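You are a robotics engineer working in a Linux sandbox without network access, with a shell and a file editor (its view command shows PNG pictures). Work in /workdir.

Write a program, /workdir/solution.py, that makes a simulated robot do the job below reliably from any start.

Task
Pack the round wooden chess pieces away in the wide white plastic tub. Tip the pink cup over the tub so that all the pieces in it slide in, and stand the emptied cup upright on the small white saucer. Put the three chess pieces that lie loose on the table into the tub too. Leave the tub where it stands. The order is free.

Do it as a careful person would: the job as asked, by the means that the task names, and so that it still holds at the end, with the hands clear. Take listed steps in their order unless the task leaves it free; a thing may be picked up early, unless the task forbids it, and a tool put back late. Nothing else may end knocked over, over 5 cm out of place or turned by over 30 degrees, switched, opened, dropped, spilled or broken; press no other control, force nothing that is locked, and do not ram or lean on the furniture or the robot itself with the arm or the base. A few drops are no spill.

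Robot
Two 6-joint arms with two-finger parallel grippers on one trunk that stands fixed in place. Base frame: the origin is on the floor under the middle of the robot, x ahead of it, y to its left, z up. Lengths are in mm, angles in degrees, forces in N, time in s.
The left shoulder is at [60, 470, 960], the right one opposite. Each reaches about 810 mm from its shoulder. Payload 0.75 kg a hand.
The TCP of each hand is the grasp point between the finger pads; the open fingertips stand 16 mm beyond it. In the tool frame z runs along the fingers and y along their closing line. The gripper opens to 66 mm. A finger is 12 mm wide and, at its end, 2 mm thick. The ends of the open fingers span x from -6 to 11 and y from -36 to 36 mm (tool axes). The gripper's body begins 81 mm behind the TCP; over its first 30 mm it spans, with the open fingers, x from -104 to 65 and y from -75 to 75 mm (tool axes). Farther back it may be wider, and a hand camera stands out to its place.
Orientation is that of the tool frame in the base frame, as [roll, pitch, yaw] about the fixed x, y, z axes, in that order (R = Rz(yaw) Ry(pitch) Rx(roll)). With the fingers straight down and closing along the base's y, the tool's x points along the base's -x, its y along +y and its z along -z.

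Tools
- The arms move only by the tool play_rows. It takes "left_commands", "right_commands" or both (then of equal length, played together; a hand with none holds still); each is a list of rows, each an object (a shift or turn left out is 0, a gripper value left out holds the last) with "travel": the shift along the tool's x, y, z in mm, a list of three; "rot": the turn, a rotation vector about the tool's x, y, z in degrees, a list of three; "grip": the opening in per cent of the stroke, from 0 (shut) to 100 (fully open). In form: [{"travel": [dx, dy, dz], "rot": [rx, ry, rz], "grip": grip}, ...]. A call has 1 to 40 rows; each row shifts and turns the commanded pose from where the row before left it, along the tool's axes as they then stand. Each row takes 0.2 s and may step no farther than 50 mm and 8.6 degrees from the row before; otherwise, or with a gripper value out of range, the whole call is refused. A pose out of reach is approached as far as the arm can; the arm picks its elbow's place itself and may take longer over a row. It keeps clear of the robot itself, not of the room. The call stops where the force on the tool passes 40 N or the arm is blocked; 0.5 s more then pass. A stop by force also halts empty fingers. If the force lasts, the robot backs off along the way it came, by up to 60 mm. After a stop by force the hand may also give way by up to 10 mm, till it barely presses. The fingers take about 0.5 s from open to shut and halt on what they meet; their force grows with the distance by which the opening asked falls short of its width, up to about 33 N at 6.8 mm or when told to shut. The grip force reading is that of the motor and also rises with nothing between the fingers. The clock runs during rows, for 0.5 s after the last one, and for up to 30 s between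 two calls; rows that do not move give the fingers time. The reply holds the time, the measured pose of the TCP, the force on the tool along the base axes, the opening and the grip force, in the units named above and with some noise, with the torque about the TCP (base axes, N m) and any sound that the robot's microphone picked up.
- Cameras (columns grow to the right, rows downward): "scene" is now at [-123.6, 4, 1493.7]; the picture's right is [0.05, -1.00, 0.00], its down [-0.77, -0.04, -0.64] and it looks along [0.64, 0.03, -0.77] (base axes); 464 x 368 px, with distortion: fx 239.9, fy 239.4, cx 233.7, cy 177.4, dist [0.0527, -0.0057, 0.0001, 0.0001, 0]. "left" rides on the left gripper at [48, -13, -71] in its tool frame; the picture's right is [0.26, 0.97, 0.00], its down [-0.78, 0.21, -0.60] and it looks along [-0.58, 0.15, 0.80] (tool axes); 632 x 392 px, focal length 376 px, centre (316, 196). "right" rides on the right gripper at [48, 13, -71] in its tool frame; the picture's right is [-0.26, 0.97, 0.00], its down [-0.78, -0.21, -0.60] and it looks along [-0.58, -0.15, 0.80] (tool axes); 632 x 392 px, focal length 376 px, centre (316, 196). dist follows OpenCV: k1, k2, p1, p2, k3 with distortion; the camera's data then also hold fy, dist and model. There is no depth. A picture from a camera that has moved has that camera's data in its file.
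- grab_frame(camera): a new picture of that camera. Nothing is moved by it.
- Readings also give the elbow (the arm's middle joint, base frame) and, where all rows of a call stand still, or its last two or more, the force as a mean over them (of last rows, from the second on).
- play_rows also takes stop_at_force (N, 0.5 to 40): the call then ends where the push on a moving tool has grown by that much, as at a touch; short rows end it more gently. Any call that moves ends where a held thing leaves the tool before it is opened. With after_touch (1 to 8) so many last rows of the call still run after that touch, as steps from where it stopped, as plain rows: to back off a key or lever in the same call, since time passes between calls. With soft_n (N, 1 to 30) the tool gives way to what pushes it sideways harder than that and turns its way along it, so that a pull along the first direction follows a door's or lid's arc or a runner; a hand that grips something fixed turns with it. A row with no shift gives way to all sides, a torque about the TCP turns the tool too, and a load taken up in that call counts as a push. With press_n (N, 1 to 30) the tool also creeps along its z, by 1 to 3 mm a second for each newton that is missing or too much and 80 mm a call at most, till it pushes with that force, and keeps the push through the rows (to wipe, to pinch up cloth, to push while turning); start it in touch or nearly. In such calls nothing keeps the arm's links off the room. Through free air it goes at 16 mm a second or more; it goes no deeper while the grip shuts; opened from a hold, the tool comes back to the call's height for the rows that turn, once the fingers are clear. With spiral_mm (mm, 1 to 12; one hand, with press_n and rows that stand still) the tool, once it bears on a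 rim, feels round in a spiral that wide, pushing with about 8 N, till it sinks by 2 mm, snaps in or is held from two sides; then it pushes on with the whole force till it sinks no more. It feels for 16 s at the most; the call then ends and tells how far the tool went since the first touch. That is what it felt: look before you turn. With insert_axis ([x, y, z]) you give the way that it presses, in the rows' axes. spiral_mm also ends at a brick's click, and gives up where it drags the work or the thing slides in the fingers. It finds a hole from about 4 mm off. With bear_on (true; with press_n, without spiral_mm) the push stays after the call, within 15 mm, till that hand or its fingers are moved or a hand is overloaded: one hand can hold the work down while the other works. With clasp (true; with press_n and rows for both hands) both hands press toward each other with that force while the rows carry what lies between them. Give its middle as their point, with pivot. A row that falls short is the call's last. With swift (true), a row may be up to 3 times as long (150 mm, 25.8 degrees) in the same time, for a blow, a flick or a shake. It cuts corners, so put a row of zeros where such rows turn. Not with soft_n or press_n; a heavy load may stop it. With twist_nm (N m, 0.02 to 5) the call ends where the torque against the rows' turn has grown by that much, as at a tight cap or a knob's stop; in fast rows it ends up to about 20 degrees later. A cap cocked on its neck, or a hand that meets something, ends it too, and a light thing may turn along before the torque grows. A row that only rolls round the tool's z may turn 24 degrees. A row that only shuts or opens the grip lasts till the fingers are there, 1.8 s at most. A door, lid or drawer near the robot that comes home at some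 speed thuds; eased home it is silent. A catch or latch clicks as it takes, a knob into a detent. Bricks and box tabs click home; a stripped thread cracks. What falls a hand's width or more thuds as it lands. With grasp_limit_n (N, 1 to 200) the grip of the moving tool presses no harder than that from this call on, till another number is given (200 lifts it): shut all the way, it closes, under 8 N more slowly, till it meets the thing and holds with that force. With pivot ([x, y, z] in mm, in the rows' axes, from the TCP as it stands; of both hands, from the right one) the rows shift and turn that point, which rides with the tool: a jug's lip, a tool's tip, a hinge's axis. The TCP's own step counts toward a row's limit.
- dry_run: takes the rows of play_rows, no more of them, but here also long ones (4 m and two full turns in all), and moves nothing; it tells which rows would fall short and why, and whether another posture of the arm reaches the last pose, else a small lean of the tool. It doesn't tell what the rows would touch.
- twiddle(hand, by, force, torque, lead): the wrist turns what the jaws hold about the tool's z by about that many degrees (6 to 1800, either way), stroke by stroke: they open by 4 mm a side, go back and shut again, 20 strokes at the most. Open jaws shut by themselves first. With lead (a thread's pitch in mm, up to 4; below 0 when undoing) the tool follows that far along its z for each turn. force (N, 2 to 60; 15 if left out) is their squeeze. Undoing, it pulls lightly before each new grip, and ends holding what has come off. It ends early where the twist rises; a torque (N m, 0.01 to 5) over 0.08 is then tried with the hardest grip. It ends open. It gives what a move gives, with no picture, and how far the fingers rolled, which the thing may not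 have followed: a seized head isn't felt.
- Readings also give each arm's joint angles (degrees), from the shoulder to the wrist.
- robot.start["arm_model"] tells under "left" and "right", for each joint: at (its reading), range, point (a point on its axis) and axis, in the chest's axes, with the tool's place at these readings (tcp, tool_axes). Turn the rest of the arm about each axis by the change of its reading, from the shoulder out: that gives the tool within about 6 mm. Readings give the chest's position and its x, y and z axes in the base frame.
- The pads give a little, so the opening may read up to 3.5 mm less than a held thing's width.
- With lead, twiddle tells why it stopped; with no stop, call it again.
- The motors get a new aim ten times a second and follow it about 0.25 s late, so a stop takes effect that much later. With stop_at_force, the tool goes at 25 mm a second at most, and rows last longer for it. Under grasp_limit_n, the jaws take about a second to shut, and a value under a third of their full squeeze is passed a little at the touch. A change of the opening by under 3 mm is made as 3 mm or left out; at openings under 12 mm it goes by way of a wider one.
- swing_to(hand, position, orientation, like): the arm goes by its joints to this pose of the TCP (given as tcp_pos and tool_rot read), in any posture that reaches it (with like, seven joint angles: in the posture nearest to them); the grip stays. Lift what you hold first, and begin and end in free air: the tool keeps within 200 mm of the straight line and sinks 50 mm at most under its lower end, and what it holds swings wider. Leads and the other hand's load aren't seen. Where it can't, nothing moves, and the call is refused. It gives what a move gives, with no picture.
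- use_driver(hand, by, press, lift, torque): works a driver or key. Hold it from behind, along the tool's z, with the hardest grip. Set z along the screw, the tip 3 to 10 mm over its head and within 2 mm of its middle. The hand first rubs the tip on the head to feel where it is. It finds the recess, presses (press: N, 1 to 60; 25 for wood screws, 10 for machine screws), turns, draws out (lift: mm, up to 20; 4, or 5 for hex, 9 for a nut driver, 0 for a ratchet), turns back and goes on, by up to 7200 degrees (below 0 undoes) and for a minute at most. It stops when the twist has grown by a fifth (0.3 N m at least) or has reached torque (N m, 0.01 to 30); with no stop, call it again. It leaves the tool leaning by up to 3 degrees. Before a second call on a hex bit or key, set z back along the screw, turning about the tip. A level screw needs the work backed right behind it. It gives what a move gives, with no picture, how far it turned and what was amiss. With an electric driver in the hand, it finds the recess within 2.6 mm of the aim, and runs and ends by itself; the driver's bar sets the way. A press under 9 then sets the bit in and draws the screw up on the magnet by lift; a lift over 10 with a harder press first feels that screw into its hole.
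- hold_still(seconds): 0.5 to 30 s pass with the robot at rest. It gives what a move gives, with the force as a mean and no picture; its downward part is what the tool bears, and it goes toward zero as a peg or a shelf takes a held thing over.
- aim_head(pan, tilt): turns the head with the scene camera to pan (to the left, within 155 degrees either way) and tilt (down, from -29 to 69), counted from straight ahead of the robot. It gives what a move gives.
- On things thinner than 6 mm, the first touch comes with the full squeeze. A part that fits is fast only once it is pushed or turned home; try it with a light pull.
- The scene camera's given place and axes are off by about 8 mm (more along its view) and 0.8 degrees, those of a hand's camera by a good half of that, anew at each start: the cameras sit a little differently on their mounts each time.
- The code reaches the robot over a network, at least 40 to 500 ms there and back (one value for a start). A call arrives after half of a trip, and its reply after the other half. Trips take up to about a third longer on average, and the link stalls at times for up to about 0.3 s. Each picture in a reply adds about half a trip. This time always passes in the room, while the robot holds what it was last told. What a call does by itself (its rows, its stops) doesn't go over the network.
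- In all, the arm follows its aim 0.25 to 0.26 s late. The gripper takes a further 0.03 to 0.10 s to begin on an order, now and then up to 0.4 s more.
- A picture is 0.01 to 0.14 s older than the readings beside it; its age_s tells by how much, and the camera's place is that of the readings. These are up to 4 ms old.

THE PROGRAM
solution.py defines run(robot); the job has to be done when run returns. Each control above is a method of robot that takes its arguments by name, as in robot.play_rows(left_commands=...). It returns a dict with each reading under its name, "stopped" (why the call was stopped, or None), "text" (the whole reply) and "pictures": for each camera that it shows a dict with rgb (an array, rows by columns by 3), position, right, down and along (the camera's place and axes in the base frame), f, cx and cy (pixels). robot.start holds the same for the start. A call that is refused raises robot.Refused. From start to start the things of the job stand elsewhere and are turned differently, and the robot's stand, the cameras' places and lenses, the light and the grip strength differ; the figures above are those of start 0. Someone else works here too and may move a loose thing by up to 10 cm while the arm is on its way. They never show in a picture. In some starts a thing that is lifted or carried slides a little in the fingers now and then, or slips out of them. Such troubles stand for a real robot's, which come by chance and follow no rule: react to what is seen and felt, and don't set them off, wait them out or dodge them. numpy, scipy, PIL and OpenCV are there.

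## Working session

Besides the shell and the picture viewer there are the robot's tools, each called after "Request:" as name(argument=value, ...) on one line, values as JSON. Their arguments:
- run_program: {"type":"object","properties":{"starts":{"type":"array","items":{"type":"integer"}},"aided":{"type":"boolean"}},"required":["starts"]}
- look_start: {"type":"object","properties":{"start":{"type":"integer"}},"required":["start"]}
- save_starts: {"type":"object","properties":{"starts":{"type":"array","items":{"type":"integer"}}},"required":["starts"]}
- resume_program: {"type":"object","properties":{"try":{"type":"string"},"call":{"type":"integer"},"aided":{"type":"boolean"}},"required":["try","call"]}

Start 0 reads:
clock: 0.0
left_tcp_pos: [333.9, 118.3, 1046.7]
left_tool_rot: [179.5, -0.4, 179.9]
left_wrist_force: [1.1, 0.0, -0.6]
left_moment: [0.04, 0.04, 0.03]
left_gripper_width: 66.1
left_finger_force: 0.0
left_joint angles: [52.1, 17.9, 0.0, 68.4, 0.0, 94.4, 52.0]
left_elbow: [152.1, 353.1, 1227.0]
right_tcp_pos: [330.3, -127.9, 1047.1]
right_tool_rot: [-179.5, -0.3, -179.9]
right_wrist_force: [-0.2, 0.5, 0.0]
right_moment: [-0.05, 0.06, 0.03]
right_gripper_width: 66.1
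right_finger_force: 0.0
right_joint angles: [51.7, 15.7, 0.0, 71.6, -0.1, 93.3, 51.6]
right_elbow: [146.1, -361.1, 1233.0]
chest position: [0.0, 0.1, 959.9]
chest axes: [[1.0, 0.0, 0.0], [0.0, 1.0, 0.0], [0.0, 0.0, 1.0]]
head pan, tilt: [2.7, 50.2]
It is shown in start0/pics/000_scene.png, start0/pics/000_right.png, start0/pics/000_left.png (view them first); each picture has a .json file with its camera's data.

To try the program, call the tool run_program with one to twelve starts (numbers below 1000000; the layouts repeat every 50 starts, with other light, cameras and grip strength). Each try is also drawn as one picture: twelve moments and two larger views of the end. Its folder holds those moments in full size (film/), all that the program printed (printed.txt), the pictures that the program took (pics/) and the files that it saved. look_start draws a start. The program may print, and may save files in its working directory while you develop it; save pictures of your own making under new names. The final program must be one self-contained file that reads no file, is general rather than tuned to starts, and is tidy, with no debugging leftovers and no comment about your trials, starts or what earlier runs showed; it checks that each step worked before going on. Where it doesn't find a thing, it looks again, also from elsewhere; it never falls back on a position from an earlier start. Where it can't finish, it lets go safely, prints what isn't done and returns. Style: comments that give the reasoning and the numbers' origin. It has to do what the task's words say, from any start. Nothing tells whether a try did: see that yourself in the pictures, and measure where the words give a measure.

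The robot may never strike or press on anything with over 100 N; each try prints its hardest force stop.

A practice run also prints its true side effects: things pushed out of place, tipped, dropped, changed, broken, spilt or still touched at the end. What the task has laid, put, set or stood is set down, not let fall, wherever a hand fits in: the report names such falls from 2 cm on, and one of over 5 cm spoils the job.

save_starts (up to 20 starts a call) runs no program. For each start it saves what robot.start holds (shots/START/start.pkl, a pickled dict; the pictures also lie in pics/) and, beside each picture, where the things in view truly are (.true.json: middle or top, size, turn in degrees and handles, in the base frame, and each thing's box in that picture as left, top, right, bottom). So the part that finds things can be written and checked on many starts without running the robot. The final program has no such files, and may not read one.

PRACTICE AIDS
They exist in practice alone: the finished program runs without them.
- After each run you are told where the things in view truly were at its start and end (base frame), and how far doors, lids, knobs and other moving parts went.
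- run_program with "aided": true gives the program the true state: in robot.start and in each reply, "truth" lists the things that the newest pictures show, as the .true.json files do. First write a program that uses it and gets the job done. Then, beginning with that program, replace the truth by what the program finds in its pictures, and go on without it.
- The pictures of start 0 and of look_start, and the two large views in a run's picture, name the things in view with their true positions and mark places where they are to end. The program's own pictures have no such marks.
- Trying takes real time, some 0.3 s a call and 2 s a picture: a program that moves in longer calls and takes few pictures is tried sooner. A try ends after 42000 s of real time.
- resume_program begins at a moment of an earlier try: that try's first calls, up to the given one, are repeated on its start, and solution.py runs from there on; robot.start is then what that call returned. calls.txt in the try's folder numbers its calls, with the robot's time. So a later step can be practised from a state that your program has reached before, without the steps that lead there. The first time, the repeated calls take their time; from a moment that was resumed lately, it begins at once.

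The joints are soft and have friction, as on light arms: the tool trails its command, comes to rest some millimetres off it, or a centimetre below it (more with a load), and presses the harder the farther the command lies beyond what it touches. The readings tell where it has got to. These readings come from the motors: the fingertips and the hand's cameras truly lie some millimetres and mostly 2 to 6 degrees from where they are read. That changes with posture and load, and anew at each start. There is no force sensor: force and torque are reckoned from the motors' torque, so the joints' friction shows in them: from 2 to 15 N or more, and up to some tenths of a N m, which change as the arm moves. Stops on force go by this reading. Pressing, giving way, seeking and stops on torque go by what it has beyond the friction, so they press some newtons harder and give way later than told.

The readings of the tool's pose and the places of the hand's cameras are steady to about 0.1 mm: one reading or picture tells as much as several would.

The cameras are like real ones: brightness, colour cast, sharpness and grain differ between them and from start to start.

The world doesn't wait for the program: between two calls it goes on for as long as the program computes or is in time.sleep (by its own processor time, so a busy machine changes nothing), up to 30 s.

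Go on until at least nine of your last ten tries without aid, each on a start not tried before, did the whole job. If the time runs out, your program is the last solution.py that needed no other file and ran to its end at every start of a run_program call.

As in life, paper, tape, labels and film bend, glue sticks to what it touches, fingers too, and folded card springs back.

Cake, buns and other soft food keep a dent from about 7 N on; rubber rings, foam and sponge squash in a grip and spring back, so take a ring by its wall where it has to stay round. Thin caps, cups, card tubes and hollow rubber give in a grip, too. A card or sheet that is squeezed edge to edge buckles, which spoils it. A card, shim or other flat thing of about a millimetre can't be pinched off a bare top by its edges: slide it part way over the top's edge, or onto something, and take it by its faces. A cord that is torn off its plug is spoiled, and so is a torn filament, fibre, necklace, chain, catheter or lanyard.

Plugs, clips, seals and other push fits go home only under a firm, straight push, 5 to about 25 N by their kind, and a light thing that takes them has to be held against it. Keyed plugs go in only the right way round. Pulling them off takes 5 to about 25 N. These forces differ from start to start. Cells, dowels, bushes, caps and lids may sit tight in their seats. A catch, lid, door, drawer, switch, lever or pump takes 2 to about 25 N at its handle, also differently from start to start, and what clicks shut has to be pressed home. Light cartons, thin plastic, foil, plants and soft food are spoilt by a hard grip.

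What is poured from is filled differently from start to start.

```bash
cd /workdir; ls -laR . | head -50; for f in start0/pics/*.json; do echo $f; cat $f; echo; done; nproc; free -g; python3 -c "import sys, cv2, numpy, scipy; print(sys.version, cv2.__version__, numpy.__version__, scipy.__version__)"; pip list 2>/dev/null
```

```text
.:
total 16
drwxr-xr-x  4 agent agent 4096 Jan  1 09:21 .
drwxr-xr-x 22 root  root  4096 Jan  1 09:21 ..
drwxr-xr-x  2 agent agent 4096 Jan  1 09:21 pics
drwxr-xr-x  3 agent agent 4096 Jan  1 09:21 start0

./pics:
total 8
drwxr-xr-x 2 agent agent 4096 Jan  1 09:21 .
drwxr-xr-x 4 agent agent 4096 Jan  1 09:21 ..

./start0:
total 12
drwxr-xr-x 3 agent agent 4096 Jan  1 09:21 .
drwxr-xr-x 4 agent agent 4096 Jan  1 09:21 ..
drwxr-xr-x 2 agent agent 4096 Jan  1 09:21 pics

./start0/pics:
total 888
drwxr-xr-x 2 agent agent   4096 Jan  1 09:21 .
drwxr-xr-x 3 agent agent   4096 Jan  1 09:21 ..
-rw-r--r-- 1 agent agent    194 Jan  1  1970 000_left.json
-rw-r--r-- 1 agent agent 321474 Jan  1  1970 000_left.png
-rw-r--r-- 1 agent agent    199 Jan  1  1970 000_right.json
-rw-r--r-- 1 agent agent 327465 Jan  1  1970 000_right.png
-rw-r--r-- 1 agent agent    272 Jan  1  1970 000_scene.json
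-rw-r--r-- 1 agent agent 235167 Jan  1  1970 000_scene.png
start0/pics/000_left.json
{"position": [286.9, 104.2, 1117.9], "right": [-0.2527, 0.9675, 0.0113], "down": [0.7795, 0.1968, 0.5947], "along": [0.5731, 0.159, -0.8039], "f": 375.8, "cx": 316.0, "cy": 196.0, "age_s": 0.11}
start0/pics/000_right.json
{"position": [282.2, -114.2, 1117.8], "right": [0.2567, 0.9665, -0.0081], "down": [0.7775, -0.2015, 0.5958], "along": [0.5741, -0.1592, -0.8031], "f": 375.8, "cx": 316.0, "cy": 196.0, "age_s": 0.118}
start0/pics/000_scene.json
{"position": [-123.6, 4.0, 1493.7], "right": [0.047, -0.9989, 0.0], "down": [-0.7679, -0.0361, -0.6395], "along": [0.6388, 0.0301, -0.7688], "f": 239.9, "cx": 233.7, "cy": 177.4, "fy": 239.4, "dist": [0.0527, -0.0057, 0.0001, 0.0001, 0], "model": "radial", "age_s": 0.094}
2
               total        used        free      shared  buff/cache   available
Mem:               3           0           3           0           0           3
Swap:              0           0           0
3.13.15 (main, Aug  5 2026, 12:25:43) [GCC 15.3.0] 4.12.0 2.3.5 1.16.1
```

View /workdir/start0/pics/000_scene.png

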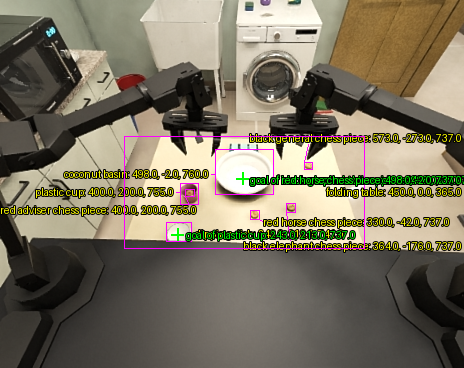

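View /workdir/start0/pics/000_right.png

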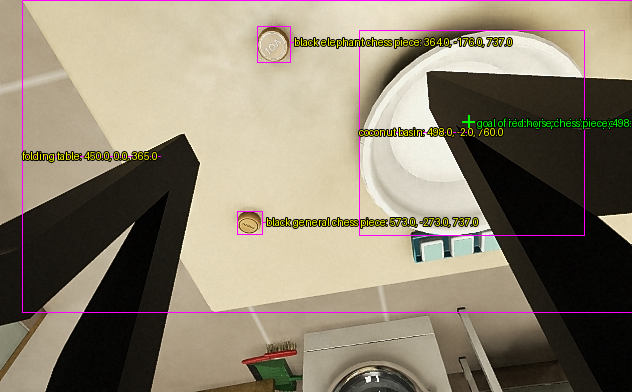

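View /workdir/start0/pics/000_left.png

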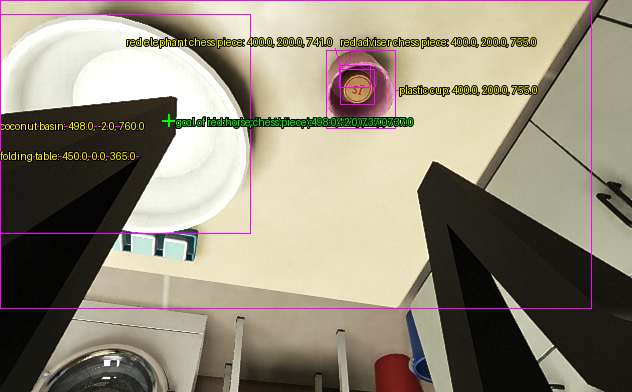

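Request:
save_starts(starts=[0,1,2,3,4,5,6,7,8,9,10,11,12,13,14,15,16,17,18,19])

```text
shots/0: start.pkl, pics/000_scene.true.json, pics/000_right.true.json, pics/000_left.true.json
shots/1: start.pkl, pics/000_scene.true.json, pics/000_right.true.json, pics/000_left.true.json
shots/2: start.pkl, pics/000_scene.true.json, pics/000_right.true.json, pics/000_left.true.json
shots/3: start.pkl, pics/000_scene.true.json, pics/000_right.true.json, pics/000_left.true.json
shots/4: start.pkl, pics/000_scene.true.json, pics/000_right.true.json, pics/000_left.true.json
shots/5: start.pkl, pics/000_scene.true.json, pics/000_right.true.json, pics/000_left.true.json
shots/6: start.pkl, pics/000_scene.true.json, pics/000_right.true.json, pics/000_left.true.json
shots/7: start.pkl, pics/000_scene.true.json, pics/000_right.true.json, pics/000_left.true.json
shots/8: start.pkl, pics/000_scene.true.json, pics/000_right.true.json, pics/000_left.true.json
shots/9: start.pkl, pics/000_scene.true.json, pics/000_right.true.json, pics/000_left.true.json
shots/10: start.pkl, pics/000_scene.true.json, pics/000_right.true.json, pics/000_left.true.json
shots/11: start.pkl, pics/000_scene.true.json, pics/000_right.true.json, pics/000_left.true.json
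shots/12: start.pkl, pics/000_scene.true.json, pics/000_right.true.json, pics/000_left.true.json
shots/13: start.pkl, pics/000_scene.true.json, pics/000_right.true.json, pics/000_left.true.json
shots/14: start.pkl, pics/000_scene.true.json, pics/000_right.true.json, pics/000_left.true.json
shots/15: start.pkl, pics/000_scene.true.json, pics/000_right.true.json, pics/000_left.true.json
shots/16: start.pkl, pics/000_scene.true.json, pics/000_right.true.json, pics/000_left.true.json
shots/17: start.pkl, pics/000_scene.true.json, pics/000_right.true.json, pics/000_left.true.json
shots/18: start.pkl, pics/000_scene.true.json, pics/000_right.true.json, pics/000_left.true.json
shots/19: start.pkl, pics/000_scene.true.json, pics/000_right.true.json, pics/000_left.true.json
```

```bash
cd /workdir; ls shots/0 shots/0/pics; for f in shots/0/pics/*.true.json; do echo $f; cat $f; echo; done; python3 -c "
import pickle
d=pickle.load(open('shots/0/start.pkl','rb'))
for k,v in d.items():
    if k=='pictures':
        for c,p in v.items(): print(c,{a:(b if a!='rgb' else b.shape) for a,b in p.items()})
    else: print(k,repr(v))
"
```

```text
shots/0:
pics
start.pkl

shots/0/pics:
000_left.json
000_left.png
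000_left.true.json
000_right.json
000_right.png
000_right.true.json
000_scene.json
000_scene.png
000_scene.true.json
shots/0/pics/000_left.true.json
{"time_s": 0.0, "things": [{"name": "plastic cup", "centre": [400.0, 200.0, 755.0], "size": [64.0, 64.0, 50.0], "yaw": 90.0, "tilt": 0, "foot_top_z": [730.0, 780.0], "box": [326, 50, 395, 128]}, {"name": "coconut basin", "centre": [498.0, -2.0, 760.0], "size": [213.0, 213.0, 61.0], "yaw": -107.0, "tilt": 0, "foot_top_z": [730.0, 791.0], "box": [0, 14, 250, 233]}, {"name": "red adviser chess piece", "centre": [400.0, 200.0, 755.0], "size": [32.0, 30.0, 14.0], "yaw": 90.0, "tilt": 0, "foot_top_z": [748.0, 762.0], "box": [340, 69, 374, 104]}, {"name": "red elephant chess piece", "centre": [400.0, 200.0, 741.0], "size": [32.0, 30.0, 14.0], "yaw": 90.0, "tilt": 0, "foot_top_z": [734.0, 748.0], "box": [339, 65, 370, 87]}, {"name": "dipping dish", "centre": [243.0, 213.0, 741.0], "size": [80.0, 80.0, 22.0], "yaw": 34.0, "tilt": 0, "foot_top_z": [730.0, 752.0]}, {"name": "black general chess piece", "centre": [573.0, -273.0, 737.0], "size": [32.0, 30.0, 14.0], "yaw": 49.0, "tilt": 0, "foot_top_z": [730.0, 744.0]}, {"name": "black elephant chess piece", "centre": [364.0, -176.0, 737.0], "size": [32.0, 30.0, 14.0], "yaw": -63.0, "tilt": 0, "foot_top_z": [730.0, 744.0]}, {"name": "red horse chess piece", "centre": [330.0, -42.0, 737.0], "size": [32.0, 30.0, 14.0], "yaw": -158.0, "tilt": 0, "foot_top_z": [730.0, 744.0]}, {"name": "folding table", "centre": [450.0, 0.0, 365.0], "size": [800.0, 600.0, 730.0], "yaw": 90.0, "tilt": 0, "foot_top_z": [0.0, 730.0], "box": [0, 0, 591, 308]}]}
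shots/0/pics/000_right.true.json
{"time_s": 0.0, "things": [{"name": "plastic cup", "centre": [400.0, 200.0, 755.0], "size": [64.0, 64.0, 50.0], "yaw": 90.0, "tilt": 0, "foot_top_z": [730.0, 780.0]}, {"name": "coconut basin", "centre": [498.0, -2.0, 760.0], "size": [213.0, 213.0, 61.0], "yaw": -107.0, "tilt": 0, "foot_top_z": [730.0, 791.0], "box": [359, 30, 584, 235]}, {"name": "red adviser chess piece", "centre": [400.0, 200.0, 755.0], "size": [32.0, 30.0, 14.0], "yaw": 90.0, "tilt": 0, "foot_top_z": [748.0, 762.0]}, {"name": "red elephant chess piece", "centre": [400.0, 200.0, 741.0], "size": [32.0, 30.0, 14.0], "yaw": 90.0, "tilt": 0, "foot_top_z": [734.0, 748.0]}, {"name": "dipping dish", "centre": [243.0, 213.0, 741.0], "size": [80.0, 80.0, 22.0], "yaw": 34.0, "tilt": 0, "foot_top_z": [730.0, 752.0]}, {"name": "black general chess piece", "centre": [573.0, -273.0, 737.0], "size": [32.0, 30.0, 14.0], "yaw": 49.0, "tilt": 0, "foot_top_z": [730.0, 744.0], "box": [237, 211, 262, 234]}, {"name": "black elephant chess piece", "centre": [364.0, -176.0, 737.0], "size": [32.0, 30.0, 14.0], "yaw": -63.0, "tilt": 0, "foot_top_z": [730.0, 744.0], "box": [257, 26, 290, 62]}, {"name": "red horse chess piece", "centre": [330.0, -42.0, 737.0], "size": [32.0, 30.0, 14.0], "yaw": -158.0, "tilt": 0, "foot_top_z": [730.0, 744.0]}, {"name": "folding table", "centre": [450.0, 0.0, 365.0], "size": [800.0, 600.0, 730.0], "yaw": 90.0, "tilt": 0, "foot_top_z": [0.0, 730.0], "box": [22, 0, 632, 312]}]}
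shots/0/pics/000_scene.true.json
{"time_s": 0.0, "things": [{"name": "plastic cup", "centre": [400.0, 200.0, 755.0], "size": [64.0, 64.0, 50.0], "yaw": 90.0, "tilt": 0, "foot_top_z": [730.0, 780.0], "box": [180, 183, 198, 204]}, {"name": "coconut basin", "centre": [498.0, -2.0, 760.0], "size": [213.0, 213.0, 61.0], "yaw": -107.0, "tilt": 0, "foot_top_z": [730.0, 791.0], "box": [215, 149, 273, 194]}, {"name": "red adviser chess piece", "centre": [400.0, 200.0, 755.0], "size": [32.0, 30.0, 14.0], "yaw": 90.0, "tilt": 0, "foot_top_z": [748.0, 762.0], "box": [185, 189, 194, 196]}, {"name": "red elephant chess piece", "centre": [400.0, 200.0, 741.0], "size": [32.0, 30.0, 14.0], "yaw": 90.0, "tilt": 0, "foot_top_z": [734.0, 748.0]}, {"name": "dipping dish", "centre": [243.0, 213.0, 741.0], "size": [80.0, 80.0, 22.0], "yaw": 34.0, "tilt": 0, "foot_top_z": [730.0, 752.0], "box": [166, 222, 191, 241]}, {"name": "black general chess piece", "centre": [573.0, -273.0, 737.0], "size": [32.0, 30.0, 14.0], "yaw": 49.0, "tilt": 0, "foot_top_z": [730.0, 744.0], "box": [304, 162, 312, 169]}, {"name": "black elephant chess piece", "centre": [364.0, -176.0, 737.0], "size": [32.0, 30.0, 14.0], "yaw": -63.0, "tilt": 0, "foot_top_z": [730.0, 744.0], "box": [286, 203, 295, 212]}, {"name": "red horse chess piece", "centre": [330.0, -42.0, 737.0], "size": [32.0, 30.0, 14.0], "yaw": -158.0, "tilt": 0, "foot_top_z": [730.0, 744.0], "box": [250, 210, 259, 219]}, {"name": "folding table", "centre": [450.0, 0.0, 365.0], "size": [800.0, 600.0, 730.0], "yaw": 90.0, "tilt": 0, "foot_top_z": [0.0, 730.0], "box": [124, 136, 364, 248]}]}
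stopped None
text 'clock: 0.0\nleft_tcp_pos: [333.9, 118.3, 1046.7]\nleft_tool_rot: [179.5, -0.4, 179.9]\nleft_wrist_force: [1.1, 0.0, -0.6]\nleft_moment: [0.04, 0.04, 0.03]\nleft_gripper_width: 66.1\nleft_finger_force: 0.0\nleft_joint angles: [52.1, 17.9, 0.0, 68.4, 0.0, 94.4, 52.0]\nleft_elbow: [152.1, 353.1, 1227.0]\nright_tcp_pos: [330.3, -127.9, 1047.1]\nright_tool_rot: [-179.5, -0.3, -179.9]\nright_wrist_force: [-0.2, 0.5, 0.0]\nright_moment: [-0.05, 0.06, 0.03]\nright_gripper_width: 66.1\nright_finger_force: 0.0\nright_joint angles: [51.7, 15.7, 0.0, 71.6, -0.1, 93.3, 51.6]\nright_elbow: [146.1, -361.1, 1233.0]\nchest position: [0.0, 0.1, 959.9]\nchest axes: [[1.0, 0.0, 0.0], [0.0, 1.0, 0.0], [0.0, 0.0, 1.0]]\nhead pan, tilt: [2.7, 50.2]'
clock 0.0
left_tcp_pos [333.9, 118.3, 1046.7]
left_tool_rot [179.5, -0.4, 179.9]
left_wrist_force [1.1, 0.0, -0.6]
left_moment [0.04, 0.04, 0.03]
left_gripper_width 66.1
left_finger_force 0.0
left_joint angles [52.1, 17.9, 0.0, 68.4, 0.0, 94.4, 52.0]
left_elbow [152.1, 353.1, 1227.0]
right_tcp_pos [330.3, -127.9, 1047.1]
right_tool_rot [-179.5, -0.3, -179.9]
right_wrist_force [-0.2, 0.5, 0.0]
right_moment [-0.05, 0.06, 0.03]
right_gripper_width 66.1
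right_finger_force 0.0
right_joint angles [51.7, 15.7, 0.0, 71.6, -0.1, 93.3, 51.6]
right_elbow [146.1, -361.1, 1233.0]
chest position [0.0, 0.1, 959.9]
chest axes [[1.0, 0.0, 0.0], [0.0, 1.0, 0.0], [0.0, 0.0, 1.0]]
head pan, tilt [2.7, 50.2]
scene {'position': array([-123.6,    4. , 1493.7]), 'right': array([ 0.047 , -0.9989,  0.    ]), 'down': array([-0.7679, -0.0361, -0.6395]), 'along': array([ 0.6388,  0.0301, -0.7688]), 'f': 239.9, 'cx': 233.7, 'cy': 177.4, 'fy': 239.4, 'dist': array([ 0.0527, -0.0057,  0.0001,  0.0001,  0.    ]), 'model': 'radial', 'age_s': 0.094, 'rgb': (368, 464, 3)}
right {'position': array([ 282.2, -114.2, 1117.8]), 'right': array([ 0.2567,  0.9665, -0.0081]), 'down': array([ 0.7775, -0.2015,  0.5958]), 'along': array([ 0.5741, -0.1592, -0.8031]), 'f': 375.8, 'cx': 316.0, 'cy': 196.0, 'age_s': 0.118, 'rgb': (392, 632, 3)}
left {'position': array([ 286.9,  104.2, 1117.9]), 'right': array([-0.2527,  0.9675,  0.0113]), 'down': array([0.7795, 0.1968, 0.5947]), 'along': array([ 0.5731,  0.159 , -0.8039]), 'f': 375.8, 'cx': 316.0, 'cy': 196.0, 'age_s': 0.11, 'rgb': (392, 632, 3)}
arm_model {'left': {'at': [52.08, 17.91, 0.0, 68.4, 0.02, 94.38, 51.98], 'range': [[-175.0, 175.0], [-104.0, 70.0], [0.0, 0.0], [2.0, 178.0], [-175.0, 175.0], [-105.0, 126.0], [-175.0, 175.0]], 'point': [[60.0, 470.0, -48.0], [60.0, 470.0, 0.0], [60.0, 470.0, 0.0], [151.5, 352.5, 267.1], [274.2, 195.1, 280.0], [335.5, 116.3, 286.4], [334.7, 117.3, 181.7]], 'axis': [[0.0, 0.0, -1.0], [0.7889, 0.6145, 0.0], [0.0, 0.0, 0.0], [0.7889, 0.6145, 0.0], [-0.6133, 0.7873, -0.0643], [0.7889, 0.6145, -0.0003], [0.0076, -0.0093, 0.9999]], 'slides': [False, False, False, False, False, False, False], 'tcp': [334.0, 118.2, 86.7], 'tool_axes': [[-1.0, 0.001, 0.0068], [0.0011, 1.0, 0.0093], [-0.0068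, 0.0093, -0.9999]]}, 'right': {'at': [51.73, 15.67, 0.0, 71.65, -0.06, 93.28, 51.59], 'range': [[-175.0, 175.0], [-104.0, 70.0], [0.0, 0.0], [2.0, 178.0], [-175.0, 175.0], [-105.0, 126.0], [-175.0, 175.0]], 'point': [[60.0, -470.0, -48.1], [60.0, -470.0, 0.0], [60.0, -470.0, 0.0], [145.7, -361.4, 272.8], [269.4, -204.5, 282.2], [331.3, -126.1, 286.8], [330.7, -127.0, 182.1]], 'axis': [[0.0, 0.0, 1.0], [-0.7851, 0.6194, 0.0], [0.0, 0.0, 0.0], [-0.7851, 0.6194, 0.0], [0.6187, 0.7842, 0.0469], [-0.7851, 0.6194, -0.001], [-0.0057, -0.0088, -0.9999]], 'slides': [False, False, False, False, False, False, False], 'tcp': [330.2, -127.9, 87.1], 'tool_axes': [[-1.0, -0.0016, 0.0049], [-0.0017, 1.0, -0.0087], [-0.0049, -0.0088, -1.0]]}}
```

Request:
save_starts(starts=[20,21,22,23,24,25,26,27,28,29])

```text
shots/20: start.pkl, pics/000_scene.true.json, pics/000_right.true.json, pics/000_left.true.json
shots/21: start.pkl, pics/000_scene.true.json, pics/000_right.true.json, pics/000_left.true.json
shots/22: start.pkl, pics/000_scene.true.json, pics/000_right.true.json, pics/000_left.true.json
shots/23: start.pkl, pics/000_scene.true.json, pics/000_right.true.json, pics/000_left.true.json
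shots/24: start.pkl, pics/000_scene.true.json, pics/000_right.true.json, pics/000_left.true.json
shots/25: start.pkl, pics/000_scene.true.json, pics/000_right.true.json, pics/000_left.true.json
shots/26: start.pkl, pics/000_scene.true.json, pics/000_right.true.json, pics/000_left.true.json
shots/27: start.pkl, pics/000_scene.true.json, pics/000_right.true.json, pics/000_left.true.json
shots/28: start.pkl, pics/000_scene.true.json, pics/000_right.true.json, pics/000_left.true.json
shots/29: start.pkl, pics/000_scene.true.json, pics/000_right.true.json, pics/000_left.true.json
```

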